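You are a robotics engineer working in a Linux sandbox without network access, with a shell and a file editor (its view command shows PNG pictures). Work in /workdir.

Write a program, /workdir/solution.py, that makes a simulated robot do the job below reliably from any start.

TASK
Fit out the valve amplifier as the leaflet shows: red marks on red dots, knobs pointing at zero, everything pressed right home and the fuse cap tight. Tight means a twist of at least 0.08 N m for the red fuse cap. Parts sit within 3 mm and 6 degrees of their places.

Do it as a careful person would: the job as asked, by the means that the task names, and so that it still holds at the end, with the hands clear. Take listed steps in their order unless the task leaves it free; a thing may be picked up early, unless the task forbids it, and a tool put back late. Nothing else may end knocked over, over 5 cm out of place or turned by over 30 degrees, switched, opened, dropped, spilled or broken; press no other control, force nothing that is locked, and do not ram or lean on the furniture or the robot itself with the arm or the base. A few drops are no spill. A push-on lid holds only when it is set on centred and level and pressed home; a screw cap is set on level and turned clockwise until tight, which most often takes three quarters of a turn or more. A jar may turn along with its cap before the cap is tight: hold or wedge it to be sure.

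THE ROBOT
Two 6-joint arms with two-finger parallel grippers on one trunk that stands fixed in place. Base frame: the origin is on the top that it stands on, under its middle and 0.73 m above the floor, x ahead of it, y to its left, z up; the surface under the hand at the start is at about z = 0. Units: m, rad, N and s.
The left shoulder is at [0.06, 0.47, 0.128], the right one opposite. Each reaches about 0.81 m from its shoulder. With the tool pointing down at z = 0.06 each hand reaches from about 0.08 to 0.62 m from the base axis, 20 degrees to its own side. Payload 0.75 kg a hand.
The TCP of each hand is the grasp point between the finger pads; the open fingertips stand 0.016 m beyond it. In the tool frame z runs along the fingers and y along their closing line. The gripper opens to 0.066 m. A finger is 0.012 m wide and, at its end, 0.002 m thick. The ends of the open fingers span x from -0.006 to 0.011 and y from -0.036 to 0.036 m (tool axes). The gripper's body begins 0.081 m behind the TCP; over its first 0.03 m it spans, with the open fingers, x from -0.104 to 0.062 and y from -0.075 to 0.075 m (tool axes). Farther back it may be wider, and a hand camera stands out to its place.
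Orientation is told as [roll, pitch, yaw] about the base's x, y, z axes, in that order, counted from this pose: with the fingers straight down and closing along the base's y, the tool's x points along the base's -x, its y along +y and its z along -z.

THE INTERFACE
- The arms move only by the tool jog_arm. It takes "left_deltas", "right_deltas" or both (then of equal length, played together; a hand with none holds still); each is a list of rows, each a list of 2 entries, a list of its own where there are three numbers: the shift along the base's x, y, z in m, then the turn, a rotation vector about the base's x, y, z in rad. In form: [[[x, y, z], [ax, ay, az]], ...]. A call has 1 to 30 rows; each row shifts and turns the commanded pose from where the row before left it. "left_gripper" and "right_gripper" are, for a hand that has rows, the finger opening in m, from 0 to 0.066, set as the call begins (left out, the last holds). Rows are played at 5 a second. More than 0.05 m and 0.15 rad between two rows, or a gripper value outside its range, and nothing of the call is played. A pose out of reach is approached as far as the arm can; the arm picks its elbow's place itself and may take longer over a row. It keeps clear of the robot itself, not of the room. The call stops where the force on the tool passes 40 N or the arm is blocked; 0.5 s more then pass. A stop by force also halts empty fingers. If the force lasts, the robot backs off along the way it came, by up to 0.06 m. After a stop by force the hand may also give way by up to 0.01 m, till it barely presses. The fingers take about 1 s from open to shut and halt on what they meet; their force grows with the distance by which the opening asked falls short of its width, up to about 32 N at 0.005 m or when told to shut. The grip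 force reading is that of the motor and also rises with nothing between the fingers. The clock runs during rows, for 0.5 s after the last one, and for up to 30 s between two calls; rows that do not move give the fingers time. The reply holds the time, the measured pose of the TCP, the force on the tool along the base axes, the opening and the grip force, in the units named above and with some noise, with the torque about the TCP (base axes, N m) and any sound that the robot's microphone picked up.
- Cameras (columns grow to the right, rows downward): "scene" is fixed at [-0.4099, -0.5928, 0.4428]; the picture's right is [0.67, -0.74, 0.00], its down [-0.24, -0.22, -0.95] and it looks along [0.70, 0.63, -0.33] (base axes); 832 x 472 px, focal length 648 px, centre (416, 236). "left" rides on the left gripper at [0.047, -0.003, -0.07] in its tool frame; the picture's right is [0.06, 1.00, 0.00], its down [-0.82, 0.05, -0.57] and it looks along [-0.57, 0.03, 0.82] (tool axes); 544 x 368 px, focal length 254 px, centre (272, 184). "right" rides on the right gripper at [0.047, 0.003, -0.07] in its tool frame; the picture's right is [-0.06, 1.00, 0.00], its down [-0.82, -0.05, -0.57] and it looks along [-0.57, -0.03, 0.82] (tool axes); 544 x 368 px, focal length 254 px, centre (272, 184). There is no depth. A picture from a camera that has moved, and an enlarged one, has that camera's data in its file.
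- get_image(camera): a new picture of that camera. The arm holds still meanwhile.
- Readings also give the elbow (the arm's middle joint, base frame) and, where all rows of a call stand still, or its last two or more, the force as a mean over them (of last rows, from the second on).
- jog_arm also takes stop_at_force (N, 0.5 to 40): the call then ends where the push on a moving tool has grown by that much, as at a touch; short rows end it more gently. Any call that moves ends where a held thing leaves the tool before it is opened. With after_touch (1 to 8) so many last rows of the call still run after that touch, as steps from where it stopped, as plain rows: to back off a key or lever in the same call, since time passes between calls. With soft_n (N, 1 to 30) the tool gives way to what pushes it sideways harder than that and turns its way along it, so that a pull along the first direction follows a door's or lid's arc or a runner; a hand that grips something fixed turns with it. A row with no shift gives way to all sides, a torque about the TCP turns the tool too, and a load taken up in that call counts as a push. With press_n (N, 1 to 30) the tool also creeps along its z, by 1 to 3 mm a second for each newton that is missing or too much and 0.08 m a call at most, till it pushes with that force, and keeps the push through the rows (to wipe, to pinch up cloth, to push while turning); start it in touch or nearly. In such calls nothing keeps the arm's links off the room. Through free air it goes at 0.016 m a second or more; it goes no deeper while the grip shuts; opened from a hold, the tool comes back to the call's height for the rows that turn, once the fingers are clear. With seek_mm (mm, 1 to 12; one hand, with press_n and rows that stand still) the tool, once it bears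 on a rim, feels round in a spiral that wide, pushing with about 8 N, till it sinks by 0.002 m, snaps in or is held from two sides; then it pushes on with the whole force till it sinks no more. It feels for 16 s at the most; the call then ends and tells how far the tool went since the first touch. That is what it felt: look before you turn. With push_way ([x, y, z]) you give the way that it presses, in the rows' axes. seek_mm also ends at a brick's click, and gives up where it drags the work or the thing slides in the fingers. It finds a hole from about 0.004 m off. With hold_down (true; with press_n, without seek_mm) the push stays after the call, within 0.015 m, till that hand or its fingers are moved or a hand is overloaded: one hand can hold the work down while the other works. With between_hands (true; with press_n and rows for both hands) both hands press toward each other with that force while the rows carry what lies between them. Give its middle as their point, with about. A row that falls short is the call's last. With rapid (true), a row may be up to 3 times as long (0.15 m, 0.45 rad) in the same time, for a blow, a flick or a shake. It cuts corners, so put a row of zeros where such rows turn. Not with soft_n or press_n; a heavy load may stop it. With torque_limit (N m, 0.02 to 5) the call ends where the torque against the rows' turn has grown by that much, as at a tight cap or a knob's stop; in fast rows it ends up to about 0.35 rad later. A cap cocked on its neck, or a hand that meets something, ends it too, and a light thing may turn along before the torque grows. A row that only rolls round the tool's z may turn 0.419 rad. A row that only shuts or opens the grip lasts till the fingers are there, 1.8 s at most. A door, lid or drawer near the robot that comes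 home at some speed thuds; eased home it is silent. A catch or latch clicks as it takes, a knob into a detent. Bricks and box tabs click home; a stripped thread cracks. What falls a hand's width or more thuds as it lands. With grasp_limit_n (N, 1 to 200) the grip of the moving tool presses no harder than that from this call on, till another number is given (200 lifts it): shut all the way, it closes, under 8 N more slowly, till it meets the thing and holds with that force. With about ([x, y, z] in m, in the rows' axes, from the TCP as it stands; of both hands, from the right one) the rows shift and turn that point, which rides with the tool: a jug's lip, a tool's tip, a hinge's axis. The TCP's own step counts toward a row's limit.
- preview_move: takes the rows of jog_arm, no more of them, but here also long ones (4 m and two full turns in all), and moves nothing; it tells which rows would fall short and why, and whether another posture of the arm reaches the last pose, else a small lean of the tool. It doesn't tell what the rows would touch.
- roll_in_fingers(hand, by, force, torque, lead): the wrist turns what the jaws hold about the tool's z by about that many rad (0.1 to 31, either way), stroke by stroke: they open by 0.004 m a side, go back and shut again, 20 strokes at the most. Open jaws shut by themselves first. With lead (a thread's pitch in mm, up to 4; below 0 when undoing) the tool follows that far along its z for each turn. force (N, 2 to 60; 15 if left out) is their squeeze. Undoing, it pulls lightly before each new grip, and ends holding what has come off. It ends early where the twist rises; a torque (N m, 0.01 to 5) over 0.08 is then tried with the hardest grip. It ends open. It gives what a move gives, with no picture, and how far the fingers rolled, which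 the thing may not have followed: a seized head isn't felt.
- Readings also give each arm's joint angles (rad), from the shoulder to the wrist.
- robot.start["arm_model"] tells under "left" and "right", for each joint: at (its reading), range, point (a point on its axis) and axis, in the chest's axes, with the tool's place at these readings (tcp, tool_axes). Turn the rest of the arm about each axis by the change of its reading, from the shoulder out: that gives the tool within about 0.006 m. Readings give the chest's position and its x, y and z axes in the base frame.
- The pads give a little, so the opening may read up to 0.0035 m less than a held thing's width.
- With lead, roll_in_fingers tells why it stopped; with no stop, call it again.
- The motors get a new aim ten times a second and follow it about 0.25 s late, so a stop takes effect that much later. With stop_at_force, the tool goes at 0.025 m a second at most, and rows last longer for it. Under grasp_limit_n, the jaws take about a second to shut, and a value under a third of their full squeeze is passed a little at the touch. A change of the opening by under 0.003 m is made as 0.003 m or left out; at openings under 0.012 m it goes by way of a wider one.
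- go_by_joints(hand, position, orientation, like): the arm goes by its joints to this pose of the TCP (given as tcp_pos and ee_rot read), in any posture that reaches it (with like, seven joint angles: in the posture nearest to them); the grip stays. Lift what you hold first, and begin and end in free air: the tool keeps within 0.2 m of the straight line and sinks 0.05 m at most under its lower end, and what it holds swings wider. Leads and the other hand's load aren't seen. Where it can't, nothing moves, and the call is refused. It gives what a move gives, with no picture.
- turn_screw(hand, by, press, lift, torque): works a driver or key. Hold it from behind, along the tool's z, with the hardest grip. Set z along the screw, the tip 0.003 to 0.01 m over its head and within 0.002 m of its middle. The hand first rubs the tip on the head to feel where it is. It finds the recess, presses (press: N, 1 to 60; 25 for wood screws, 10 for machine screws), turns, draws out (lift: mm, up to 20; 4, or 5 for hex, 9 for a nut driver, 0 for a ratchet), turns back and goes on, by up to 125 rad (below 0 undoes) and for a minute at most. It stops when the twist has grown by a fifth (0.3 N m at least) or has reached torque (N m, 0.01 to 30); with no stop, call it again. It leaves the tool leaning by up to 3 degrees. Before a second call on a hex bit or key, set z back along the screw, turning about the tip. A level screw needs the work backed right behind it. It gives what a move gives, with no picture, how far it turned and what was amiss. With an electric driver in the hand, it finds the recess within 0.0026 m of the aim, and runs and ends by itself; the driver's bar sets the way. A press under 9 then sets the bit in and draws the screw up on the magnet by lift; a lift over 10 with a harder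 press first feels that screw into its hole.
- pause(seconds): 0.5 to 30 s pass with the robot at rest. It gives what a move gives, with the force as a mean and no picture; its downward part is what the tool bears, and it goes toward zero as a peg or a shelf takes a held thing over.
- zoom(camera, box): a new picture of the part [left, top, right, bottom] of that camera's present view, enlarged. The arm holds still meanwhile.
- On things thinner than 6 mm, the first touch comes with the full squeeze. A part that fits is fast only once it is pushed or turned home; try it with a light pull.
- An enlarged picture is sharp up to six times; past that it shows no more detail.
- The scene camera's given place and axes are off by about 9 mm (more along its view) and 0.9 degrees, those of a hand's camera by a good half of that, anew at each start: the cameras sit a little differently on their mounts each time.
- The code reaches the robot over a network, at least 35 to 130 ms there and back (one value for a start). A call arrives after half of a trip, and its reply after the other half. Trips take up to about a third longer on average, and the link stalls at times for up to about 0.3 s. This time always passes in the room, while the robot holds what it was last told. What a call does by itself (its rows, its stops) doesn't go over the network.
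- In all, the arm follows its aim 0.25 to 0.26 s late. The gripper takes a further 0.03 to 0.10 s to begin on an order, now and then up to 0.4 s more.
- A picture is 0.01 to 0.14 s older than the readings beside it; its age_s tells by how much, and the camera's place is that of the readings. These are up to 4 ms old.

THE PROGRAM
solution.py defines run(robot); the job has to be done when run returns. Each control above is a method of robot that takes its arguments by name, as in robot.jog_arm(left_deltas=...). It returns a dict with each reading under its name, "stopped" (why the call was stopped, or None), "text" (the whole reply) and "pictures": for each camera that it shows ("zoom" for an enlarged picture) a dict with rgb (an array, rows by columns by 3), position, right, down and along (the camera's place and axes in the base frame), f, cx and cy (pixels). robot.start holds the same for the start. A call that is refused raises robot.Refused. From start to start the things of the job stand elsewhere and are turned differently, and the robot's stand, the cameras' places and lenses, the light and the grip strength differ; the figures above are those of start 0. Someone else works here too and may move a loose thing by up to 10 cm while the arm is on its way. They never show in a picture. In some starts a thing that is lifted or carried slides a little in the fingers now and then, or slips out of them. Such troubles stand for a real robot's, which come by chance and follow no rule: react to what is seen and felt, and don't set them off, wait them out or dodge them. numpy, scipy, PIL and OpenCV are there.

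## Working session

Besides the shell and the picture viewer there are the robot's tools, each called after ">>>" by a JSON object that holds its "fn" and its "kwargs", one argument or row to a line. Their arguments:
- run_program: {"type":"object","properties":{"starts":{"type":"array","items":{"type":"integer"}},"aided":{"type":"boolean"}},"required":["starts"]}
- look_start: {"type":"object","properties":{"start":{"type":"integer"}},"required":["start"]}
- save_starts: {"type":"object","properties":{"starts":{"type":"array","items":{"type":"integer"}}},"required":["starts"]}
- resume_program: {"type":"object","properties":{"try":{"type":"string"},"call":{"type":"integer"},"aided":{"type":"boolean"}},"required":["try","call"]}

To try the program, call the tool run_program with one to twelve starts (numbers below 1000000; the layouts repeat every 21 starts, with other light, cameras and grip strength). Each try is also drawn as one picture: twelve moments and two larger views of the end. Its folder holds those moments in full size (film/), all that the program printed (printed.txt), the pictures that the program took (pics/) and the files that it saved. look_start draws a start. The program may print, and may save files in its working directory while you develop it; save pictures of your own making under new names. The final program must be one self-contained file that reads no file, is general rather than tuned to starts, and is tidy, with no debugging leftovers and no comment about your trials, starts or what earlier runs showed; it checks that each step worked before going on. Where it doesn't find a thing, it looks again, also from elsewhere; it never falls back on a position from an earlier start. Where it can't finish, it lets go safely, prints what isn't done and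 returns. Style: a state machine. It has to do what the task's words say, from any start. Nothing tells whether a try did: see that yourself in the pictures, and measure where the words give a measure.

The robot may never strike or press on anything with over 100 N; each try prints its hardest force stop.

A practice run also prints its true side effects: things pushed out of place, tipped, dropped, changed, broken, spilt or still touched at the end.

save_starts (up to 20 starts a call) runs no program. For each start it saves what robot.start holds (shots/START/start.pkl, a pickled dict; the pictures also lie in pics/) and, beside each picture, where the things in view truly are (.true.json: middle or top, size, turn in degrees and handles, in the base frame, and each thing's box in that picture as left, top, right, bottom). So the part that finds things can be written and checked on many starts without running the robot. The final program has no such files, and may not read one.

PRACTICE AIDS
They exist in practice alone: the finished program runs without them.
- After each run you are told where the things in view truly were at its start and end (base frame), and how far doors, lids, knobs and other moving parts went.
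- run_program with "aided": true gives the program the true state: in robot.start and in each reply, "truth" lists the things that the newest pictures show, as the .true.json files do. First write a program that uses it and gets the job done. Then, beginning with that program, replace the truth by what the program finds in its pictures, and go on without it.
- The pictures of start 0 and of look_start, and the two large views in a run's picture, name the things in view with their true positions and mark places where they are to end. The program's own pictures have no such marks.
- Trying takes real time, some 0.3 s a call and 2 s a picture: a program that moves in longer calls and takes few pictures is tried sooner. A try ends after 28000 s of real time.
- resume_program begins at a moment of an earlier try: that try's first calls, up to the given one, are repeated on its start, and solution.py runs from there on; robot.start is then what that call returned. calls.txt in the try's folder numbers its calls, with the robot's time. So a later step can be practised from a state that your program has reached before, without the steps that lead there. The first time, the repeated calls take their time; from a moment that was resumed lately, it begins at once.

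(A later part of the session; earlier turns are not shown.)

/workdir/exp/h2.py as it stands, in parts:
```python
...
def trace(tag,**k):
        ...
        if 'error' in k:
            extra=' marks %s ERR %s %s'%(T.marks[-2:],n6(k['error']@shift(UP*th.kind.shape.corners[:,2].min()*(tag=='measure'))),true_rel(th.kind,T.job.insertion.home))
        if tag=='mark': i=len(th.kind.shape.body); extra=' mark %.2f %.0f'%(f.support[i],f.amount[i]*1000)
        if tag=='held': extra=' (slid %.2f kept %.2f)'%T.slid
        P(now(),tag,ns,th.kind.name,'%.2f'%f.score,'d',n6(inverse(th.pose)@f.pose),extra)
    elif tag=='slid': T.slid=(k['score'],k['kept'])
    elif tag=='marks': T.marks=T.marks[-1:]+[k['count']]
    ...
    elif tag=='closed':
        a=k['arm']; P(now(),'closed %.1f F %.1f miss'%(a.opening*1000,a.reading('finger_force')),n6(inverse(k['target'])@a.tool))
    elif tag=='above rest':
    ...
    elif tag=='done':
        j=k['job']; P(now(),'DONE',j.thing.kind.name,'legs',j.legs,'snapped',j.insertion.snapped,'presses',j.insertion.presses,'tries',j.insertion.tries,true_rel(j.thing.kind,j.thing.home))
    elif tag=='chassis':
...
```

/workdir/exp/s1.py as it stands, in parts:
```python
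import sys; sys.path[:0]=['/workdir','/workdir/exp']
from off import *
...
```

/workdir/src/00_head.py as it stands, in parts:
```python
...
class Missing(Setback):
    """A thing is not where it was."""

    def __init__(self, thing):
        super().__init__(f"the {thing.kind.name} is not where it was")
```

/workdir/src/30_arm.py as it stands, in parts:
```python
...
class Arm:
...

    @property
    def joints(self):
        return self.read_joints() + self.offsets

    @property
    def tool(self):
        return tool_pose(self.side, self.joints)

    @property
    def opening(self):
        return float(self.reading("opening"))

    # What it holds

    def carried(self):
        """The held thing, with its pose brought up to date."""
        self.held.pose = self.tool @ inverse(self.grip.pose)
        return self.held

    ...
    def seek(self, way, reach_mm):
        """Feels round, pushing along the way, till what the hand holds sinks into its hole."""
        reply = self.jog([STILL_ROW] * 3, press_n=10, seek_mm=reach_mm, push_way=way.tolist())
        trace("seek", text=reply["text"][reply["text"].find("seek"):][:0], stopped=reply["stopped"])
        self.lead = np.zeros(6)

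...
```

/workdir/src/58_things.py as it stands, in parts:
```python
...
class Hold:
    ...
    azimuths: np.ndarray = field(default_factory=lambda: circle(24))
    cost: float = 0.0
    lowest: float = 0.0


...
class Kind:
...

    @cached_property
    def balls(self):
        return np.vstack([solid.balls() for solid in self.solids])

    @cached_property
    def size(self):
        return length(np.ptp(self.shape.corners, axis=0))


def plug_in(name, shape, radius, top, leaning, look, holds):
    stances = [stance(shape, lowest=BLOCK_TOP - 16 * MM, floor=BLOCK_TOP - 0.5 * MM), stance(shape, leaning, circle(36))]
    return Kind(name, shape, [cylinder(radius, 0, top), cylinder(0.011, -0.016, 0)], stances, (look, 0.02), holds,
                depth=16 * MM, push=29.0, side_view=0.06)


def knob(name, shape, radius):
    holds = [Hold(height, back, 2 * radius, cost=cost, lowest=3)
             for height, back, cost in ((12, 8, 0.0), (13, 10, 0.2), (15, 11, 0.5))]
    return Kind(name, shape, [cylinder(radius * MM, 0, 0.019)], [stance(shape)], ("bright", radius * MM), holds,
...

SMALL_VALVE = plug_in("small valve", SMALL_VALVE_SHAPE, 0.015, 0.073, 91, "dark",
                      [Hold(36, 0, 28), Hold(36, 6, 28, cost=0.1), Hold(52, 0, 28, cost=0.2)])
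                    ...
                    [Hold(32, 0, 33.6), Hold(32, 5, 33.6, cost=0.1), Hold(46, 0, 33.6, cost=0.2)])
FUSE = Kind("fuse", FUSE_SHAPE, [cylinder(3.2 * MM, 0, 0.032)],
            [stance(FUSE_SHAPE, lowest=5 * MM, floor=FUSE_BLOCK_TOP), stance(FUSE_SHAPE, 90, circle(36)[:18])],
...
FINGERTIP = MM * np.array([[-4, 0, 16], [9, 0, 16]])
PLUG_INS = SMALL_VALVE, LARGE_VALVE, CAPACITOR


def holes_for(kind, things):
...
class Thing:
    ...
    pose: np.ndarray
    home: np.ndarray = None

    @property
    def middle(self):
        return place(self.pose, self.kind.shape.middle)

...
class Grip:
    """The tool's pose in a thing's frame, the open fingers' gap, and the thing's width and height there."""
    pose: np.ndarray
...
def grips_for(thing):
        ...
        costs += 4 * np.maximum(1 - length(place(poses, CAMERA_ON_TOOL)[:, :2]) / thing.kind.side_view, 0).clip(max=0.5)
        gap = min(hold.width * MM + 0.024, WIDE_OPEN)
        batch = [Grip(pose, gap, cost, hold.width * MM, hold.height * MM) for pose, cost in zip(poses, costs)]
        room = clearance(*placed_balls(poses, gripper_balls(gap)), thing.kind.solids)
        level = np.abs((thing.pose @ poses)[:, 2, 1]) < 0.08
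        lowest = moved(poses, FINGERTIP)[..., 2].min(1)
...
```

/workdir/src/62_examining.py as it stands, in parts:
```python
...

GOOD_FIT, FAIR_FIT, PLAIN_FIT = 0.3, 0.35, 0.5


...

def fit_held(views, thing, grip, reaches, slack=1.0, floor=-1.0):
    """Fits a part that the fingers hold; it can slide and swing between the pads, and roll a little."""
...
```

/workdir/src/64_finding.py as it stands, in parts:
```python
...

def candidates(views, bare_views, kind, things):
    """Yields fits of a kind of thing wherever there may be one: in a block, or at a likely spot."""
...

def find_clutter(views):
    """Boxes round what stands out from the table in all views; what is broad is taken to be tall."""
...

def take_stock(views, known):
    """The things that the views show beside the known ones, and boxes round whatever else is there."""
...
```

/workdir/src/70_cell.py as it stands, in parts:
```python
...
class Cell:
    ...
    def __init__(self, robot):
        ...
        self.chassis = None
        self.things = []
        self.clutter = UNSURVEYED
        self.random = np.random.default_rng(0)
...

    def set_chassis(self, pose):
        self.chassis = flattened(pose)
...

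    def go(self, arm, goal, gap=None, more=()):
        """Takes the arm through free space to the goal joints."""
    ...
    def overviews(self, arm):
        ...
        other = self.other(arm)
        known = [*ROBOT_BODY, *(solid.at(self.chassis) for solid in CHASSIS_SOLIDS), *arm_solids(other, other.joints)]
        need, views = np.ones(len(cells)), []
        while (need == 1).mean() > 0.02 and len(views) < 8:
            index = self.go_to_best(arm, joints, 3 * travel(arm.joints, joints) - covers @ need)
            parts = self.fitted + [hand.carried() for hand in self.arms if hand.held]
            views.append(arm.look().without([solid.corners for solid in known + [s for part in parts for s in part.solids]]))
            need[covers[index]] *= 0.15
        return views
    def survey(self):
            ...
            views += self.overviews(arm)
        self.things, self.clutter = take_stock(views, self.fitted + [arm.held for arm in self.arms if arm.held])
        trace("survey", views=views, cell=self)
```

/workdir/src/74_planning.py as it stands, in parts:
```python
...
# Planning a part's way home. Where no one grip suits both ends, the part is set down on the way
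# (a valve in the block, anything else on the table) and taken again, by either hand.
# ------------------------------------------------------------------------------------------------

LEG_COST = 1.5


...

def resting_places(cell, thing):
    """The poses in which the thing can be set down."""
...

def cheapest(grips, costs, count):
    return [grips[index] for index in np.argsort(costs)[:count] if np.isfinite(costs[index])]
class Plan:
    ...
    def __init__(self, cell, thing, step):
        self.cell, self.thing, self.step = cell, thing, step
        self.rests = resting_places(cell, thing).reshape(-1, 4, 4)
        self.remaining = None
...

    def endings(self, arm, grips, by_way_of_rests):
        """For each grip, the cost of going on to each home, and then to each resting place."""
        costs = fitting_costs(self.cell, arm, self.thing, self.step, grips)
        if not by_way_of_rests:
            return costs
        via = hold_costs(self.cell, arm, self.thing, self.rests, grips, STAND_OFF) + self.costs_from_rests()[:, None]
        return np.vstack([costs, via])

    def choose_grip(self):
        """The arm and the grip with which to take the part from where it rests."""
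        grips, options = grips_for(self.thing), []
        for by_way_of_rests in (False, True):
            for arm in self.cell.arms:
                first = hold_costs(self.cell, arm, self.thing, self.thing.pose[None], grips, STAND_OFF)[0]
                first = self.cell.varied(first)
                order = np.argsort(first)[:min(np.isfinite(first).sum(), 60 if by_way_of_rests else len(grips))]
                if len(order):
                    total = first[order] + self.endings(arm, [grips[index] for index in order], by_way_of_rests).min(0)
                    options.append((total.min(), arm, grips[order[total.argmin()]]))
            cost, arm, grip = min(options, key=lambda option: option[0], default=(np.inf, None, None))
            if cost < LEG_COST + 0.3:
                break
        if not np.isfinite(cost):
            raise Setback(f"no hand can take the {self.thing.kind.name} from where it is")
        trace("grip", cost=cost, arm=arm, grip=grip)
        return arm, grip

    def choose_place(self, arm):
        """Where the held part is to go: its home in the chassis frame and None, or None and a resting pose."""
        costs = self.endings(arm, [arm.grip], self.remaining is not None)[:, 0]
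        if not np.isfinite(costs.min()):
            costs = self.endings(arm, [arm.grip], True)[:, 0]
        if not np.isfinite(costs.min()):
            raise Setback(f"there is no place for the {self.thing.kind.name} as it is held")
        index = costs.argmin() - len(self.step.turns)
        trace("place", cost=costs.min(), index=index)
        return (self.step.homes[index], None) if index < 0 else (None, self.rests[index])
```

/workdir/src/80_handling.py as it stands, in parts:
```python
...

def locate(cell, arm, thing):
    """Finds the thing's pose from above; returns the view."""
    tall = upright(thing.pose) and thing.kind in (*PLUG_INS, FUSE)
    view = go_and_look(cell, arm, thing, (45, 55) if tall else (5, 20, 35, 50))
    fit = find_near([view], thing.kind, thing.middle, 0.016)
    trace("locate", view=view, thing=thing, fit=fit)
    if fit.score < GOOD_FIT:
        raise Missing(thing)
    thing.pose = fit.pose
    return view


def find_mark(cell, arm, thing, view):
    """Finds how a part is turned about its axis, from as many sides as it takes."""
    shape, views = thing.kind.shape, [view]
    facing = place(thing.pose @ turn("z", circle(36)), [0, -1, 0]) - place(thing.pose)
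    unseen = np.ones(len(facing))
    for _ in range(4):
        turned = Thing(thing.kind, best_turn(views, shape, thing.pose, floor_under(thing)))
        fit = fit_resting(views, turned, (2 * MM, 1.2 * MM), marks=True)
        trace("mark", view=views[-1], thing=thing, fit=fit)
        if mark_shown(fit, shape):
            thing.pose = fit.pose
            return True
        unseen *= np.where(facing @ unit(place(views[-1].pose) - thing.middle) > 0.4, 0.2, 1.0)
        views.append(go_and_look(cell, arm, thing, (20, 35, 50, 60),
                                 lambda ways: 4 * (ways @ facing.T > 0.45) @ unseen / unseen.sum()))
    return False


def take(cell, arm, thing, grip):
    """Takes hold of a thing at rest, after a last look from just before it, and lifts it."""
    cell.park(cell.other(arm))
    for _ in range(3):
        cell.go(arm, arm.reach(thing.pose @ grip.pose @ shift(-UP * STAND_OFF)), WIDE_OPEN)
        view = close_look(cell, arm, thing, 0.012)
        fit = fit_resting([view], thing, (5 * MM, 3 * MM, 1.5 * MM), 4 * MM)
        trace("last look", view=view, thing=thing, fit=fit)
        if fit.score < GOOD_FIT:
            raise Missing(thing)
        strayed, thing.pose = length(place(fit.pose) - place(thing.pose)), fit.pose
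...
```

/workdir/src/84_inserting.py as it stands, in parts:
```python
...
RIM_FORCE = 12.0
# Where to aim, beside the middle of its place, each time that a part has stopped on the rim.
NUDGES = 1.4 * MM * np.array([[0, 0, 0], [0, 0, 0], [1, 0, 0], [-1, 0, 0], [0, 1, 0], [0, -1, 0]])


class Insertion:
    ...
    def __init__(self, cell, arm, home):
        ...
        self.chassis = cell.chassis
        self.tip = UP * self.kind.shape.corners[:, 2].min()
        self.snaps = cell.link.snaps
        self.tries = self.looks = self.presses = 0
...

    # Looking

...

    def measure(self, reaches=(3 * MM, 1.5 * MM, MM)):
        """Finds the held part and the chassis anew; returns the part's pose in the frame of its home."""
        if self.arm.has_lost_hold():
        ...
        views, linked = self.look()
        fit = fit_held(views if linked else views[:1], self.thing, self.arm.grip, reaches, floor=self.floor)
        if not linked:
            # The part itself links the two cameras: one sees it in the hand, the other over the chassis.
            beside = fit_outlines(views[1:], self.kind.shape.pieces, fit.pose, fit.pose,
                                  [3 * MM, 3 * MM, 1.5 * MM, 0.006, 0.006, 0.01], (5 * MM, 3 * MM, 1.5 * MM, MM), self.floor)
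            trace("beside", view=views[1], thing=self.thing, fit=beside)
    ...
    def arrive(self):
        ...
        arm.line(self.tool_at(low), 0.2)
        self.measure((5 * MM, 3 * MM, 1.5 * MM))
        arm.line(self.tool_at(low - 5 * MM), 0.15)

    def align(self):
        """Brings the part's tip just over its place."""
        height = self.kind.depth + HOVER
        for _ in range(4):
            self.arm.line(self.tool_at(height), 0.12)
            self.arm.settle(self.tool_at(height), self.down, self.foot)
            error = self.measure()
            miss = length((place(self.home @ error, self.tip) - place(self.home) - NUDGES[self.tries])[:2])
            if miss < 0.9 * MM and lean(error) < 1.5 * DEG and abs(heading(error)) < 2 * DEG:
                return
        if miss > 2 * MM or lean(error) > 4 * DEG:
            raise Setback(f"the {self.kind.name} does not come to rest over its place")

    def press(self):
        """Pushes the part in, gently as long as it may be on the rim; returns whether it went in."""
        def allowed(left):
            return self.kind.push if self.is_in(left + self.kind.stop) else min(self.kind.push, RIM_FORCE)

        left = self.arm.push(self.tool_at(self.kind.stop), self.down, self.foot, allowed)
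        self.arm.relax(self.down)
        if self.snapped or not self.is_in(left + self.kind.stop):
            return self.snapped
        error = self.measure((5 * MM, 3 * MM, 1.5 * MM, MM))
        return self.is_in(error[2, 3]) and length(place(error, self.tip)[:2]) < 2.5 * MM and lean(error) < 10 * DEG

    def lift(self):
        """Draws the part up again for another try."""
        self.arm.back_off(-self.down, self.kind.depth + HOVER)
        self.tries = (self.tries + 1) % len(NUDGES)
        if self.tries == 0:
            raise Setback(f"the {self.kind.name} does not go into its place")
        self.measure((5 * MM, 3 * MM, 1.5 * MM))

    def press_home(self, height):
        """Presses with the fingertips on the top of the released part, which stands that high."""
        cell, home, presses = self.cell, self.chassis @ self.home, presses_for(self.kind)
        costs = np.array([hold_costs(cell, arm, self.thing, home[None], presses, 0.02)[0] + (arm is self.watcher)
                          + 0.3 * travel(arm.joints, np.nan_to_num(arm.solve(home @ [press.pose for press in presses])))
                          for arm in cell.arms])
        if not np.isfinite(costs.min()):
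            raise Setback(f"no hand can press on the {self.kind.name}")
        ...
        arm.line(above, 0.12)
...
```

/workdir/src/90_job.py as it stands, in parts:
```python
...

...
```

```bash
cd /workdir && cat > /tmp/e2.py <<'EOF'
import sys; sys.path.insert(0,'/workdir/exp')
from ed import *
sub('30_arm.py','''        reply = self.jog([STILL_ROW] * 3, press_n=10, seek_mm=reach_mm, push_way=way.tolist())
        trace("seek", text=reply["text"][reply["text"].find("seek"):][:0], stopped=reply["stopped"])
''','''        trace("seek", arm=self, before=True)
        self.jog([STILL_ROW] * 3, press_n=10, seek_mm=reach_mm, push_way=way.tolist())
        trace("seek", arm=self, before=False)
''')
# ---- things
sub('58_things.py','''    cost: float = 0.0
    lowest: float = 0.0
''','''    cost: float = 0.0
    lowest: float = -99.0
''')
between('58_things.py','def plug_in(','def knob(','''def plug_in(name, shape, radius, top, leaning, look, holds):
    stances = [stance(shape, lowest=BLOCK_TOP - 16 * MM, floor=BLOCK_TOP - 0.5 * MM), stance(shape, leaning, circle(36))]
    holds = [Hold(height, back, width, cost=cost + (back / 13) ** 2 / 2, lowest=lowest)
             for height, width, cost, lowest in holds for back in (0, 6, 10)]
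    return Kind(name, shape, [cylinder(radius, 0, top), cylinder(0.011, -0.016, 0)], stances, (look, 0.02), holds,
                depth=16 * MM, push=29.0, side_view=0.06)


''')
between('58_things.py','SMALL_VALVE = plug_in','FUSE = Kind','''SMALL_VALVE = plug_in("small valve", SMALL_VALVE_SHAPE, 0.015, 0.073, 91, "dark", [(40, 28, 0, 22), (53, 28, 0.2, 22)])
LARGE_VALVE = plug_in("large valve", LARGE_VALVE_SHAPE, 0.0194, 0.091, 86, "dark", [(54, 38.8, 0, 22), (10, 30.6, 2, -99)])
CAPACITOR = plug_in("capacitor", CAPACITOR_SHAPE, 0.0168, 0.062, 90, "blue", [(33, 33.6, 0, 12), (46, 33.6, 0.2, 12)])
''')
sub('58_things.py','''PLUG_INS = SMALL_VALVE, LARGE_VALVE, CAPACITOR
''','''PLUG_INS = SMALL_VALVE, LARGE_VALVE, CAPACITOR
LOOK_ALIKES = {SMALL_VALVE: LARGE_VALVE, LARGE_VALVE: SMALL_VALVE, SMALL_KNOB: LARGE_KNOB, LARGE_KNOB: SMALL_KNOB}
''')
sub('58_things.py','''"""The tool's pose in a thing's frame, the open fingers' gap, and the thing's width and height there."""''','''"""The tool's pose in a thing's frame, the open fingers' least gap, and the thing's width and height there."""''')
sub('58_things.py','gap = min(hold.width * MM + 0.024, WIDE_OPEN)','gap = hold.width * MM + 0.009')
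sub('58_things.py','''        room = clearance(*placed_balls(poses, gripper_balls(gap)), thing.kind.solids)
''','''        room = clearance(*placed_balls(poses, gripper_balls(gap + 0.008)), thing.kind.solids)
''')
sub('58_things.py','''    @cached_property
    def size(self):''','''    @cached_property
    def tips(self):
        """The lowest points of a part, which meet its place first."""
        corners = self.shape.corners
        return corners[corners[:, 2] < corners[:, 2].min() + 0.1 * MM]

    @cached_property
    def size(self):''')
sub('58_things.py','''    home: np.ndarray = None

    @property
    def middle''','''    home: np.ndarray = None
    turn_known: bool = True

    @property
    def middle''')
# ---- examining
between('62_examining.py','def fit_held(',None,'''def pivot(thing, grip):
    """The frame between the pads of a held part: y across them and z along the part."""
    frame = shift(place(thing.pose, UP * grip.height))
    frame[:3, 2] = thing.pose[:3, 2]
    frame[:3, 0] = unit(np.cross((thing.pose @ grip.pose)[:3, 1], frame[:3, 2]))
    frame[:3, 1] = np.cross(frame[:3, 2], frame[:3, 0])
    return frame


def fit_held(views, thing, grip, reaches, slack=1.0, floor=-1.0, turns=(0.0,)):
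    """Fits a part that the fingers hold; it can slide and swing between the pads, and roll a little.

    The fit begins from each of the turns about the part's axis.
    """
    roll = 0.15 if thing.kind.shape.marks else 0.015
    doubt = [4 * MM * slack, 1.5 * MM, 5 * MM * slack, 0.015, thing.kind.swing * slack, roll]
    return max((fit_outlines(views, thing.kind.shape.pieces, thing.pose, pivot(thing, grip), doubt, reaches, floor,
                             thing.pose @ turn("z", angle)) for angle in turns), key=lambda fit: fit.score)


def search_held(view, thing, grip):
    """Fits a part that may have slid or swung far between the pads."""
    frame, cell = pivot(thing, grip), 2 * MM
    poses = frame @ turn("y", DEG * np.arange(-120, 121, 6)) @ inverse(frame) @ thing.pose
    along, aside = grid(np.arange(-9, 10) * cell, np.arange(-9, 10) * cell)
    shifts = np.outer(along, frame[:3, 2]) + np.outer(aside, frame[:3, 0])
    scores = scan_outline(view, thing.kind.shape.body, poses, shifts, cell, spacing=thing.kind.size / 30)
    best_pose, best_shift = np.unravel_index(scores.argmax(), scores.shape)
    guess = Thing(thing.kind, shift(shifts[best_shift]) @ poses[best_pose])
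    return fit_held([view], guess, Grip(inverse(guess.pose) @ view.tool, 0, 0, height=grip.height), WIDE_REACHES)
''')
sub('62_examining.py','''GOOD_FIT, FAIR_FIT, PLAIN_FIT = 0.3, 0.35, 0.5
''','''FAINT_FIT, GOOD_FIT, FAIR_FIT, PLAIN_FIT = 0.18, 0.3, 0.35, 0.5
WIDE_REACHES = 5 * MM, 3 * MM, 1.5 * MM, MM
''')
# ---- finding
between('64_finding.py','def candidates(','def find_clutter(','''def candidates(views, bare_views, kind, things, earlier):
    """Yields fits of a kind of thing wherever there may be one: where one was, in a block, or at a likely spot."""
    for thing in earlier:
        if thing.kind is kind:
            near = best_views(views if floor_under(thing) > 0 else bare_views, thing)
            yield fit_resting(near, thing, WIDE_REACHES[:3]) if near else Fit(thing.pose, FAIR_FIT)
    guesses = []
    for rest in kind.stances:
        if rest.floor > 0:
            guesses += [(0, hole, rest, 4 * MM, views) for hole in holes_for(kind, things)]
        else:
            height = place(rest.pose, kind.shape.middle)[2]
            spots = FAR_SIDE if kind is LEAFLET else likely_spots(bare_views, *kind.spot, height, 4 if kind.size > 0.15 else 9)
            guesses += [(rank, spot, rest, 0.008 + kind.size / 4, bare_views) for rank, spot in enumerate(spots)]
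    for _, point, rest, radius, usable in sorted(guesses, key=lambda guess: guess[0]):
        near = best_views(usable, Thing(kind, on_table(*point[:2], 0) @ rest.pose))
        if near:
            yield find_near(near, kind, point, radius, [rest], max(2.5 * MM, radius / 12))


def identify(kinds, finder, refuted):
    """Finds one thing, with its score, for each of some kinds that may look alike, each at a place of its own.

    finder(kind) yields fits. A fit counts less where a close look has refuted such a thing.
    """
    places, options = [], {}
    for kind in dict.fromkeys(kinds):
        for fit in finder(kind):
            middle = Thing(kind, fit.pose).middle
            fit.score *= 0.6 ** sum(wrong.kind is kind and length(wrong.middle - middle) < kind.size / 3 for wrong in refuted)
            index = next((i for i, other in enumerate(places) if length(other - middle) < kind.size / 3), len(places))
            places += [middle] * (index == len(places))
            options[kind, index] = max(options.get((kind, index), fit), fit, key=lambda option: option.score)
            if len(kinds) == 1 and kind is not LEAFLET and fit.score > PLAIN_FIT:
                break
    fits = [[options.get((kind, index), Fit(None)) for index in range(len(places))] for kind in kinds]
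    scores = np.reshape([[fit.score for fit in row] for row in fits], (len(kinds), len(places)))
    trace("identify", kinds=kinds, scores=scores, places=places)
    return [(Thing(kinds[row], fits[row][column].pose), scores[row, column])
            for row, column in zip(*linear_sum_assignment(scores, True))]


''')
between('64_finding.py','def take_stock(',None,'''def take_stock(views, known, earlier, refuted):
    """The things that the views show beside the known ones, and boxes round whatever else is there.

    A part that shows but faintly is listed too, since it gets a close look before it is taken.
    """
    things, bare_views = list(known), views
    for group in INVENTORY:
        kinds = list(group)
        for thing in known:
            if thing.kind in kinds:
                kinds.remove(thing.kind)
        finder = partial(candidates, views, bare_views, things=things, earlier=earlier)
        found = identify(kinds, finder, refuted) if kinds else []
        plain = [solid.corners for thing, score in found if score >= FAIR_FIT for solid in thing.solids]
        bare_views = [view.without(plain) for view in bare_views]
        things += [thing for thing, score in found if score >= (FAINT_FIT if thing.kind.holds else FAIR_FIT)]
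    return things, find_clutter(bare_views)
''')
# ---- cell
sub('70_cell.py','''        self.things = []
''','''        self.things, self.refuted = [], []
''')
sub('70_cell.py','''            parts = self.fitted + [hand.carried() for hand in self.arms if hand.held]
            views.append(arm.look().without([solid.corners for solid in known + [s for part in parts for s in part.solids]]))
''','''            views.append(arm.look().without([solid.corners for solid in known]))
''')
sub('70_cell.py','''        known = [*ROBOT_BODY, *(solid.at(self.chassis) for solid in CHASSIS_SOLIDS), *arm_solids(other, other.joints)]
''','''        known = [*ROBOT_BODY, *(solid.at(self.chassis) for solid in CHASSIS_SOLIDS), *arm_solids(other, other.joints),
                 *(solid for thing in self.fitted for solid in thing.solids)]
''')
sub('70_cell.py','''        self.things, self.clutter = take_stock(views, self.fitted + [arm.held for arm in self.arms if arm.held])
''','''        earlier = [thing for thing in self.things if thing.home is None]
        self.things, self.clutter = take_stock(views, self.fitted, earlier, self.refuted)
''')
sub('70_cell.py','''    def set_chassis(self''','''    def refute(self, thing):
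        """Forgets a thing that is not where it was; returns the setback that this is."""
        self.things.remove(thing)
        self.refuted.append(thing)
        return Missing(thing.kind)

    def set_chassis(self''')
sub('00_head.py','''    def __init__(self, thing):
        super().__init__(f"the {thing.kind.name} is not where it was")''','''    def __init__(self, kind):
        super().__init__(f"the {kind.name} has to be looked for")''')
sub('00_head.py','"""A thing is not where it was."""','"""It is not known where a thing is."""')
sub('70_cell.py','''    def go(self, arm, goal''','''    def free_gap(self, arm, thing, tools, least, most):
        """The widest gap of the fingers that keeps them clear of all but the thing at the tool poses."""
        room = partial(arm_clearance, arm, arm.reach(tools), self.furniture(thing))
        needed = np.minimum(room(least) - 0.5 * MM, 4 * MM)
        return next((gap for gap in np.arange(min(most, WIDE_OPEN), least, -3.5 * MM) if all(room(gap) > needed)), least)

    def go(self, arm, goal''')
# ---- planning
sub('74_planning.py','''# (a valve in the block, anything else on the table) and taken again, by either hand.''','''# (a valve in the block, anything else on the table) and taken again, by either hand. The last
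# resort is to lay it down in the open.''')
sub('74_planning.py','LEG_COST = 1.5\n','LEG_COST, LAST_RESORT = 1.5, 8.0\n')
between('74_planning.py','def resting_places(','def cheapest(','''def open_places(cell, thing, pose):
    """The pose, taken to some of the places on the table that are well clear of all else."""
    x, y, yaw = grid(np.arange(0.11, 0.52, 0.03), np.arange(-0.33, 0.34, 0.03), circle(12))
    poses = on_table(x, y, yaw) @ pose
    free = clearance(*placed_balls(poses, thing.kind.balls), cell.furniture(thing)) > 0.022
    return poses[cell.random.permutation(np.flatnonzero(free))[:400]]


def standing_places(cell, thing):
    """The poses in which the thing can be stood upright."""
    if thing.kind in PLUG_INS:
        others = [other.middle for other in cell.things if other is not thing and other.kind in PLUG_INS]
        holes = [hole for hole in holes_for(thing.kind, cell.things)
                 if all(length((hole - middle)[:2]) > 0.03 for middle in others)]
        poses = [shift(hole) @ turn("z", yaw) @ shift([0, -MM, 0]) for hole in holes for yaw in circle(24)]
    else:
        poses = [] if thing.kind is FUSE else open_places(cell, thing, thing.kind.stances[0].pose)
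    return np.reshape(poses, (-1, 4, 4))


def place_in_the_open(cell, arm):
    """A pose in which the held thing rests on the bare table under the hand, or None."""
    thing = arm.held
    poses = np.vstack([rest.pose @ turn("z", circle(72)) for rest in thing.kind.stances if rest.floor < 0])
    tools = poses @ arm.grip.pose
    places = open_places(cell, thing, poses[(tools[:, 2, 2] + 3 * np.abs(tools[:, 2, 1])).argmin()])
    room = clearance(*placed_balls(places, thing.kind.balls), cell.furniture(thing))
    costs = hold_costs(cell, arm, thing, places, [arm.grip], STAND_OFF)[:, 0] - 40 * room
    costs += 5 * np.abs(length(place(places) - shoulder_of(arm.side)) - 0.4)
    return places[cell.varied(costs).argmin()] if np.isfinite(costs).any() else None


''')
sub('74_planning.py','self.rests = resting_places(cell, thing).reshape(-1, 4, 4)','self.rests = standing_places(cell, thing)')
between('74_planning.py','    def endings(self',None,'''    def endings(self, arm, grips, by_way_of_rests):
        """For each grip, the cost of going on to each home, and then to each resting place."""
        costs = fitting_costs(self.cell, arm, self.thing, self.step, grips) + (0 if self.thing.turn_known else np.inf)
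        if not by_way_of_rests or not len(self.rests):
            return costs
        via = hold_costs(self.cell, arm, self.thing, self.rests, grips, STAND_OFF) + self.costs_from_rests()[:, None]
        return np.vstack([costs, via])

    def choose_grip(self):
        """The arm and the grip with which to take the part from where it rests."""
        grips, options = grips_for(self.thing), []
        for by_way_of_rests in (False, True):
            for arm in self.cell.arms:
                first = hold_costs(self.cell, arm, self.thing, self.thing.pose[None], grips, STAND_OFF)[0]
                first = self.cell.varied(first)
                order = np.argsort(first)[:min(np.isfinite(first).sum(), 60 if by_way_of_rests else 600)]
                if len(order):
                    endings = self.endings(arm, [grips[index] for index in order], by_way_of_rests)
                    total = first[order] + endings.min(0, initial=LAST_RESORT)
                    options.append((total.min(), arm, grips[order[total.argmin()]]))
            if not options:
                raise Setback(f"no hand can take the {self.thing.kind.name} from where it is")
            cost, arm, grip = min(options, key=lambda option: option[0])
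            if cost < LEG_COST + 0.3:
                break
        trace("grip", cost=cost, arm=arm, grip=grip)
        return arm, grip

    def choose_home(self, arm):
        """The held part's home in the chassis frame, or None if it has to be set down first."""
        costs = self.endings(arm, [arm.grip], self.remaining is not None)[:, 0]
        trace("place", cost=costs.min(), index=costs.argmin() - len(self.step.turns))
        direct = np.isfinite(costs.min()) and costs.argmin() < len(self.step.turns)
        return self.step.homes[costs.argmin()] if direct else None

    def choose_rest(self, arm, in_the_open=False):
        """Where to set the held part down."""
        costs = self.cell.varied(self.endings(arm, [arm.grip], True)[len(self.step.turns):, 0])
        standing = self.rests[costs.argmin()] if np.isfinite(costs).any() else None
        lying = place_in_the_open(self.cell, arm) if in_the_open or standing is None else None
        if standing is None and lying is None:
            raise Setback(f"there is no place for the {self.thing.kind.name} as it is held")
        return standing if lying is None else lying
''')
# ---- handling
between('80_handling.py','def locate(',None,'''def locate(cell, arm, thing):
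    """Finds the thing's pose from close by, and tells it from its look-alike; returns the view."""
    tall = upright(thing.pose) and thing.kind in (*PLUG_INS, FUSE)
    view = go_and_look(cell, arm, thing, (45, 55) if tall else (5, 20, 35, 50))
    fit = find_near([view], thing.kind, thing.middle, 0.016)
    for other in cell.loose(LOOK_ALIKES.get(thing.kind))[:1]:
        rival = find_near([view], other.kind, thing.middle, 0.016)
        trace("rival", score=rival.score)
        if rival.score > max(fit.score + 0.03, GOOD_FIT):
            thing.kind, other.kind, fit = other.kind, thing.kind, rival
    trace("locate", view=view, thing=thing, fit=fit)
    if fit.score < GOOD_FIT:
        raise cell.refute(thing)
    thing.pose = fit.pose
    return view


def find_mark(cell, arm, thing, view):
    """Finds how a part is turned about its axis, from as many sides as it takes.

    If the mark does not show, it is taken to be on the side that was seen least.
    """
    shape, turns = thing.kind.shape, circle(36)
    facing = place(thing.pose @ turn("z", turns), [0, -1, 0]) - place(thing.pose)
    unseen = np.ones(len(facing))
    for attempt in range(4):
        if attempt:
            view = go_and_look(cell, arm, thing, (20, 35, 50, 60),
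                               lambda ways: 4 * (ways @ facing.T > 0.45) @ unseen / unseen.sum())
        body = fit_resting([view], thing, WIDE_REACHES[:3], 4 * MM)
        turned = Thing(thing.kind, best_turn([view], shape, body.pose, floor_under(thing)))
        fit = fit_resting([view], turned, (2 * MM, 1.2 * MM), marks=True)
        trace("mark", view=view, thing=thing, fit=fit)
        thing.turn_known = mark_shown(fit, shape)
        if thing.turn_known:
            thing.pose = fit.pose
            return
        unseen *= 1 - 0.9 * np.clip(2 * facing @ unit(place(view.pose) - thing.middle), 0, 1)
    thing.pose = thing.pose @ turn("z", turns[unseen.argmax()])


def way_in(tool):
    """Tool poses on the way from the stand-off to the given one."""
    return tool @ shift(-UP * np.linspace(STAND_OFF, 0, 5)[:, None])


def take(cell, arm, thing, grip):
    """Takes hold of a thing at rest, after a last look from just before it, and lifts it."""
    cell.park(cell.other(arm))
    for _ in range(3):
        stand_off = way_in(thing.pose @ grip.pose)[:1]
        cell.go(arm, arm.reach(stand_off)[0], cell.free_gap(arm, thing, stand_off, grip.gap, WIDE_OPEN))
        view = close_look(cell, arm, thing, 0.012)
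        fit = fit_resting([view], thing, WIDE_REACHES[:3], 4 * MM)
        trace("last look", view=view, thing=thing, fit=fit)
        if fit.score < GOOD_FIT:
            raise Setback(f"the {thing.kind.name} does not show before the fingers")
        strayed, thing.pose = length(place(fit.pose) - place(thing.pose)), fit.pose
        if strayed < 6 * MM:
            break
    target = thing.pose @ grip.pose
    onward, gap = target[:3, 2], cell.free_gap(arm, thing, way_in(target), grip.gap, grip.width + 0.024)
    arm.set_gap(gap)
    arm.line(shift(-onward * 0.03) @ target)
    arm.settle(shift(-onward * 0.03) @ target, onward, tolerance=(gap - grip.width) / 6, tries=2)
    arm.line(target, 0.15)
    arm.settle(target, onward, tolerance=1.2 * MM, tries=2)
    arm.set_gap(0.0)
    trace("closed", arm=arm, thing=thing, grip=grip, target=target, gap=gap)
    if not grip.width - 6 * MM < arm.opening < grip.width + 3 * MM:
        arm.set_gap(gap)
        raise Setback(f"the fingers did not close on the {thing.kind.name}")
    arm.held, arm.grip = thing, copy.copy(grip)
    arm.grip.pose = inverse(thing.pose) @ arm.tool
    arm.back_off(UP)
    update_hold(arm)


def update_hold(arm):
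    """Finds with the hand's own camera how the part sits in the fingers; returns whether it has stayed."""
    thing = arm.carried()
    if arm.has_lost_hold():
        raise Setback(f"the {thing.kind.name} slipped out of the fingers")
    view = arm.look(moved(thing.pose, thing.kind.balls[:, :3]), 0.01)
    fit = fit_held([view], thing, arm.grip, (2.5 * MM, 1.5 * MM, MM), slack=0.1)
    slid = fit_held([view], thing, arm.grip, WIDE_REACHES)
    trace("slid", score=slid.score, kept=fit.score)
    if slid.score > fit.score + 0.08:
        fit = slid
    if fit.score < PLAIN_FIT:
        wide = arm.look()
        swung = search_held(wide, thing, arm.grip)
        stayed = fit_held([wide], Thing(thing.kind, fit.pose), arm.grip, (1.5 * MM, MM), slack=0.1)
        trace("swung", view=wide, thing=thing, fit=swung, stayed=stayed.score)
        if swung.score > stayed.score + 0.12:
            fit = swung
    trace("held", view=view, thing=thing, fit=fit, arm=arm)
    if fit.score < GOOD_FIT:
        return True
    arm.grip.pose = inverse(fit.pose) @ arm.tool
    corners = thing.kind.shape.corners
    return length(moved(fit.pose, corners) - moved(thing.pose, corners)).max() < 8 * MM


def check_hold(arm):
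    if not update_hold(arm):
        raise Setback(f"the {arm.held.kind.name} has slid in the fingers")


def let_go(cell, arm):
    """Opens the fingers and draws them back."""
    thing, arm.held = arm.carried(), None
    arm.set_gap(cell.free_gap(arm, thing, arm.tool[None], arm.grip.gap, arm.grip.width + 0.02))
    arm.back_off(-arm.tool[:3, 2])


def set_down(cell, arm, rest):
    """Sets the held part down in a resting pose; one that stops on the rim of a block's hole feels for it."""
    thing, spare = arm.held, 5 * MM
    cell.park(cell.other(arm))
    cell.go(arm, arm.reach(shift(UP * STAND_OFF) @ rest @ arm.grip.pose))
    check_hold(arm)
    in_block = upright(rest) and thing.kind in PLUG_INS
    feet = moved(inverse(arm.grip.pose), thing.kind.tips if upright(rest) else [thing.kind.shape.middle])
    above = shift(UP * (in_block * thing.kind.depth + spare)) @ rest @ arm.grip.pose
    arm.line(above, 0.15)
    arm.settle(above, -UP, feet)
    trace("above rest", arm=arm, thing=thing, rest=rest)

    def lower():
        distance = arm.carried().pose[2, 3] - rest[2, 3] + spare
        return arm.push(-UP, distance, feet.mean(0), lambda _: 4.0) - spare

    height = lower()
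    if in_block and height > spare:
        arm.seek(-UP, 5)
        height = lower()
    if height > spare or in_block and height < 0.7 * MM - spare:
        arm.back_off(UP)
        raise Missing(VALVE_BLOCK) if in_block else Setback(f"the {thing.kind.name} met something on its way down")
    let_go(cell, arm)
    thing.pose = shift(np.append(place(thing.pose)[:2] - place(rest)[:2], 0)) @ rest
''')
# ---- inserting
sub('84_inserting.py','''# Where to aim, beside the middle of its place, each time that a part has stopped on the rim.
NUDGES = 1.4 * MM * np.array([[0, 0, 0], [0, 0, 0], [1, 0, 0], [-1, 0, 0], [0, 1, 0], [0, -1, 0]])
''','''# Where to aim each time that a part has stopped on the rim: a valve is turned, the rest step aside.
TWISTS = turn("z", DEG * np.array([0, 0, 3, -3, 6, -6]))
SIDESTEPS = shift(1.4 * MM * np.array([[0, 0, 0], [0, 0, 0], [1, 0, 0], [-1, 0, 0], [0, 1, 0], [0, -1, 0]]))
''')
sub('84_inserting.py','''        self.tip = UP * self.kind.shape.corners[:, 2].min()
''','''        self.nudges = TWISTS if self.kind in PLUG_INS else SIDESTEPS
''')
between('84_inserting.py','''    @property
    def foot(self)''','    # Looking','''    @property
    def feet(self):
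        """The part's lowest points in the tool's frame."""
        return moved(inverse(self.arm.grip.pose), self.kind.tips)

    @property
    def height(self):
        """How far the held part is above its home."""
        return (inverse(self.chassis @ self.home) @ self.arm.carried().pose)[2, 3]

    def tool_at(self, height):
        return self.chassis @ shift(UP * height) @ self.home @ self.nudges[self.tries] @ self.arm.grip.pose

    def miss(self, pose):
        """How far aside the tips are, for a pose in the frame of the home."""
        return length((moved(pose, self.kind.tips) - self.kind.tips)[:, :2]).max()

''')
sub('84_inserting.py','''    def measure(self, reaches=(3 * MM, 1.5 * MM, MM)):
        """Finds the held part and the chassis anew; returns the part's pose in the frame of its home."""''','''    def measure(self, widely=False):
        """Finds the held part and the chassis anew; returns the part's pose in the frame of its home."""''')
sub('84_inserting.py','''        fit = fit_held(views if linked else views[:1], self.thing, self.arm.grip, reaches, floor=self.floor)
''','''        turns = DEG * np.array([0, -7, 7] if widely and self.kind in LOOK_ALIKES or self.kind is CAPACITOR else [0])
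        fit = fit_held(views if linked else views[:1], self.thing, self.arm.grip, WIDE_REACHES[not widely:], 1.0, self.floor, turns)
'''.replace('if widely and self.kind in LOOK_ALIKES or self.kind is CAPACITOR else','if widely and self.kind.shape.marks else'))
sub('84_inserting.py','(5 * MM, 3 * MM, 1.5 * MM, MM), self.floor)','WIDE_REACHES, self.floor)')
sub('84_inserting.py','''        self.measure((5 * MM, 3 * MM, 1.5 * MM))
        arm.line''','''        self.measure(widely=True)
        arm.line''')
between('84_inserting.py','    def align(self)','    def press_home(','''    def align(self):
        """Brings the part's tips just over its place."""
        height = self.kind.depth + HOVER
        for attempt in range(4):
            self.arm.line(self.tool_at(height), 0.12)
            self.arm.settle(self.tool_at(height), self.down, self.feet)
            error = inverse(self.nudges[self.tries]) @ self.measure(widely=attempt == 0)
            if self.miss(error) < MM and lean(error) < 1.5 * DEG and abs(heading(error)) < 1.5 * DEG:
                return
        if self.miss(error) > 2.2 * MM or lean(error) > 4 * DEG:
            raise Setback(f"the {self.kind.name} does not come to rest over its place")

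    def push(self):
        """Pushes the part down, gently as long as it may be on the rim; returns whether it is past the rim."""
        def past_rim(left):
            return left + self.kind.stop < self.kind.depth - 2 * MM

        return past_rim(self.arm.push(self.down, self.height - self.kind.stop, self.feet.mean(0),
                                      lambda left: min(self.kind.push, np.inf if past_rim(left) else RIM_FORCE)))

    def press(self):
        """Pushes the part in, feeling for the way if it stops on the rim; returns whether it went in."""
        if not self.push() and not self.snapped and self.kind.stop < 0:
            self.arm.seek(self.down, 3)
            if not self.snapped:
                self.push()
        deep = 0.75 * self.kind.depth
        if self.snapped or self.height > deep:
            return self.snapped
        error = self.measure(widely=True)
        return error[2, 3] < deep and self.miss(error) < 3 * MM and lean(error) < 10 * DEG

    def lift(self):
        """Draws the part up again for another try."""
        self.arm.back_off(-self.down, self.kind.depth + 3 * HOVER - self.height)
        self.tries = (self.tries + 1) % len(self.nudges)
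        if self.tries == 0:
            raise Setback(f"the {self.kind.name} does not go into its place")
        check_hold(self.arm)
        self.measure(widely=True)

''')
sub('84_inserting.py','''        arm.settle(above, self.down, fingertips)
        arm.push(shift(-UP * 5 * MM) @ home @ press.pose, self.down, fingertips, lambda _: MOST_FORCE)
        arm.relax(self.down)
''','''        arm.settle(above, self.down, FINGERTIP)
        arm.push(self.down, height + HOVER + 5 * MM, FINGERTIP.mean(0), lambda _: MOST_FORCE)
''')
sub('84_inserting.py','above, fingertips = shift(UP * (height + HOVER)) @ home @ press.pose, FINGERTIP.mean(0)','above = shift(UP * (height + HOVER)) @ home @ press.pose')
EOF
python3 /tmp/e2.py && python3 build.py && cat exp/s1.py
```

```text
2685 lines
import sys; sys.path[:0]=['/workdir','/workdir/exp']
from off import *
import core, h2
SC=[]
core.trace=lambda tag,**k: SC.append('%s%s'%(k['kinds'][0].name[-5:],np.sort(k['scores'],1)[:,::-1][:,:len(k['kinds'])+1].round(2).tolist())) if tag=='identify' else None
runs=[r.split('/')[-1] for a in sys.argv[1].split(',') for r in sorted(glob.glob('/workdir/runs/'+a+'*'))]
for run in runs:
  T={}; n=-1
  for d in records(run):
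    for k,v in d['truth'].items():
        old=T.get(k,[]); T[k]=v if k!='small valve' else v+[o for o in old if all(length(np.subtract(o['centre'],t['centre']))>0.004 for t in v)][:3]
    if d['tag']!='survey': continue
    n+=1
    if len(sys.argv)>2 and n>=int(sys.argv[2]): break
    V=[unpack(p) for p in d['views']]; known=[Thing(KIND[k],p,h) for k,p,h in d['things'] if h is not None]
    t0=time.time(); SC.clear(); things,cl=take_stock(V,known); o=[]
    for th in things[len(known):]:
        c=[length(th.middle-t['centre'])*1000 for t in T.get(h2.TRUE[th.kind.name],[])]
        if not c or min(c)>13: o.append('%s off %.0f'%(th.kind.name,min(c+[999])))
    ks=[t.kind for t in things]; W=[k for g in INVENTORY for k in g]
    o+=['NO '+k.name for k in set(W) if ks.count(k)<W.count(k)]
    print(run,n,'%.0fs'%(time.time()-t0),len(cl),o,' '.join(SC) if o else '',flush=True)
```

```bash
cd /workdir && cat > /tmp/e3.py <<'EOF'
import sys; sys.path.insert(0,'/workdir/exp')
from ed import *
f='90_job.py'
between(f,'class Job:','    def run(self)','''class Job:
    """Setbacks and set-downs are counted for each step, fumbles since a part was last taken or chosen."""

    def __init__(self, robot):
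        self.cell = Cell(robot)
        self.steps = list(STEPS)
        self.state = State.CALIBRATE
        self.calibrated = self.surveyed = False
        self.setbacks = self.set_downs = self.fumbles = 0
        self.thing = self.plan = self.insertion = self.error = None

''')
sub(f,'''        self.setbacks += 1
''','''        self.setbacks += 1
        self.fumbles += 1
''')
sub(f,'''        return State.CHOOSE if self.surveyed else State.SURVEY
''','''        return State.CHOOSE
''')
sub(f,'''            raise Missing(Thing(lacking[0], None))
        self.surveyed = True
''','''            raise Missing(lacking[0])
        self.surveyed, self.fumbles = True, 0
''')
between(f,'    def choose(self)','    # Fitting it','''    def choose(self):
        cell = self.cell
        if not self.steps:
            return State.FINISH
        if cell.holder:
            self.plan = Plan(cell, self.thing, self.steps[0])
            return State.CARRY if self.surveyed and self.fumbles < 3 else State.SET_DOWN
        if self.insertion and self.thing.home is not None:
            self.insertion.chassis = cell.chassis
            self.insertion.watch()
            return State.CHECK
        if self.fumbles >= 3 and self.thing in cell.loose(self.steps[0].kind):
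            raise cell.refute(self.thing)
        if not self.surveyed:
            return State.SURVEY
        things = cell.loose(self.steps[0].kind)
        if not things:
            raise Missing(self.steps[0].kind)
        self.thing = things[cell.varied(np.array([0.2 * lean(thing.pose) for thing in things])).argmin()]
        return State.LOCATE

    def locate(self):
        cell, thing = self.cell, self.thing
        blocks = cell.loose(VALVE_BLOCK) if thing.kind in PLUG_INS and not upright(thing.pose) else []
        for target in [*blocks, thing]:
            arm = cell.nearest(target.middle)
            cell.park(cell.other(arm))
            view = locate(cell, arm, target)
        if thing.kind is not self.steps[0].kind:
            return State.CHOOSE
        if thing.kind.shape.marks:
            find_mark(cell, arm, thing, view)
        if upright(thing.pose) and not thing.turn_known:
            raise Setback(f"the mark of the {thing.kind.name} does not show")
        return State.TAKE

    def take(self):
        self.plan = Plan(self.cell, self.thing, self.steps[0])
        arm, grip = self.plan.choose_grip()
        take(self.cell, arm, self.thing, grip)
        self.fumbles = 0
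        return State.CARRY

    def carry(self):
        home = self.plan.choose_home(self.cell.holder)
        if home is None:
            return State.SET_DOWN
        self.insertion = Insertion(self.cell, self.cell.holder, home)
        self.insertion.arrive()
        return State.ALIGN

    def set_down(self):
        arm = self.cell.holder
        set_down(self.cell, arm, self.plan.choose_rest(arm, in_the_open=not self.surveyed))
        self.set_downs, self.fumbles = self.set_downs + 1, 0
        if self.set_downs > 3:
            raise Setback(f"the {self.thing.kind.name} has been set down again and again")
        return State.CHOOSE

''')
sub(f,'''        let_go(arm)
''','''        let_go(self.cell, arm)
''')
sub(f,'''                self.cell.things.remove(self.thing)
                self.insertion = None
                raise Missing(self.thing)
''','''                self.insertion = None
                raise self.cell.refute(self.thing)
''')
sub(f,'''        self.insertion, self.setbacks, self.legs, self.cell.unrest = None, 0, 0, 0.0
''','''        self.thing = self.insertion = None
        self.setbacks = self.set_downs = self.fumbles = self.cell.unrest = 0
''')
between(f,'    def put_away(self)','def run(robot)','''    def put_away(self):
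        """Sets a part that is still held down wherever it can rest."""
        arm = self.cell.holder
        if arm:
            set_down(self.cell, arm, self.plan.choose_rest(arm, in_the_open=not self.surveyed))


''')
h='exp/h2.py'
sub(h,"'legs',j.legs,","'legs',j.set_downs+1,")
sub(h,"    elif tag=='slid':","""    elif tag=='seek':
        a=k['arm']
        if k['before']: T.tool=a.tool
        else: P(now(),'SEEK moved',((place(a.tool)-place(T.tool))*1000).round(1),np.degrees(rotation_vector(a.tool@inverse(T.tool))).round(1))
    elif tag=='slid':""")
sub(h,"        if tag=='held': extra","        if tag=='swung': extra=' (stayed %.2f)'%k['stayed']\n        if tag=='held': extra")
sub(h,"'closed %.1f F %.1f miss'%(a.opening*1000,a.reading('finger_force'))","'closed %.1f gap %.0f F %.1f miss'%(a.opening*1000,k['gap']*1000,a.reading('finger_force'))")
sub(h,"(tag=='measure'))),true_rel(th.kind,T.job.insertion.home))","(tag=='measure'))),true_rel(th.kind,T.job.insertion.home))")
sub('exp/s1.py','take_stock(V,known)','take_stock(V,known,[],[])')
EOF
python3 /tmp/e3.py && python3 build.py && (timeout 550 python3 exp/s1.py 025_start22,025_start26 4 | cut -c1-400 & timeout 550 python3 exp/s1.py 025_start23,025_start25 4 | cut -c1-400; wait)
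```

```text
2696 lines
025_start23 0 18s 6 ['small knob off 640', 'small valve off 150', 'large valve off 293'] aflet[[0.73, 0.17]] guard[[0.58, 0.1]] block[[0.55]] block[[0.68, 0.12]] citor[[0.69, 0.12]] e cap[[0.76]]  knob[[0.46, 0.2, 0.18], [0.22, 0.19, 0.18]] valve[[0.53, 0.52, 0.45, 0.43], [0.53, 0.52, 0.45, 0.43], [0.48, 0.41, 0.38, 0.31]] fuse[[0.63]]
025_start23 1 16s 7 ['small knob off 584'] aflet[[0.69, 0.12]] guard[[0.6, 0.18]] block[[0.55]] block[[0.67, 0.11]] citor[[0.58, 0.12]] e cap[[0.76]]  knob[[0.35, 0.3, 0.25], [0.23, 0.23, 0.23]] valve[[0.63, 0.6, 0.48, 0.46], [0.63, 0.6, 0.48, 0.46], [0.51, 0.49, 0.45, 0.42]] fuse[[0.63]]
025_start23 2 17s 10 [] 
025_start23 3 13s 9 ['small knob off 663', 'small valve off 115'] aflet[[0.59]] guard[[0.62]] block[[0.47, 0.07]] block[[0.68, 0.13]] citor[[0.57, 0.15]] e cap[[0.64]]  knob[[0.41, 0.19, 0.19], [0.2, 0.2, 0.19]] valve[[0.58, 0.49, 0.45, 0.33], [0.58, 0.49, 0.45, 0.33], [0.49, 0.43, 0.29, 0.29]] fuse[[0.62]]
025_start25 0 16s 10 ['capacitor off 23'] aflet[[0.53, 0.2]] guard[[0.63]] block[[0.59]] block[[0.75, 0.13]] citor[[0.44, 0.21]] e cap[[0.68]]  knob[[0.59, 0.25, 0.23], [0.57, 0.26, 0.22]] valve[[0.54, 0.53, 0.45, 0.42], [0.54, 0.53, 0.45, 0.42], [0.59, 0.47, 0.38, 0.37]] fuse[[0.72]]
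025_start25 1 11s 10 [] 
025_start22 0 22s 15 ['small knob off 546'] aflet[[0.68, 0.09]] guard[[0.64, 0.13]] block[[0.52]] block[[0.61, 0.1]] citor[[0.73, 0.22]] e cap[[0.81]]  knob[[0.52, 0.21, 0.17], [0.25, 0.19, 0.18]] valve[[0.49, 0.49, 0.35, 0.31], [0.49, 0.49, 0.35, 0.31], [0.5, 0.44, 0.32, 0.27]] fuse[[0.54]]
025_start22 1 20s 18 ['leaflet off 185', 'small knob off 547', 'small valve off 153', 'large valve off 291'] aflet[[0.55, 0.17]] guard[[0.58]] block[[0.56]] block[[0.68, 0.12]] citor[[0.68, 0.22]] e cap[[0.68]]  knob[[0.49, 0.24, 0.22], [0.25, 0.23, 0.22]] valve[[0.5, 0.44, 0.38, 0.29], [0.5, 0.44, 0.38, 0.29], [0.41, 0.38, 0.36, 0.27]] fuse[[0.53]]
025_start22 2 15s 13 ['small knob off 547', 'fuse off 436'] aflet[[0.64]] guard[[0.63, 0.08]] block[[0.56]] block[[0.56, 0.12]] citor[[0.67, 0.18]] e cap[[0.63]]  knob[[0.47, 0.26, 0.21], [0.23, 0.21, 0.2]] valve[[0.49, 0.49, 0.45, 0.28], [0.49, 0.49, 0.45, 0.28], [0.51, 0.38, 0.35, 0.32]] fuse[[0.59, 0.46]]
025_start26 0 19s 7 [] 
025_start26 1 21s 15 [] 
025_start26 2 23s 8 [] 
025_start26 3 12s 10 [] 
```

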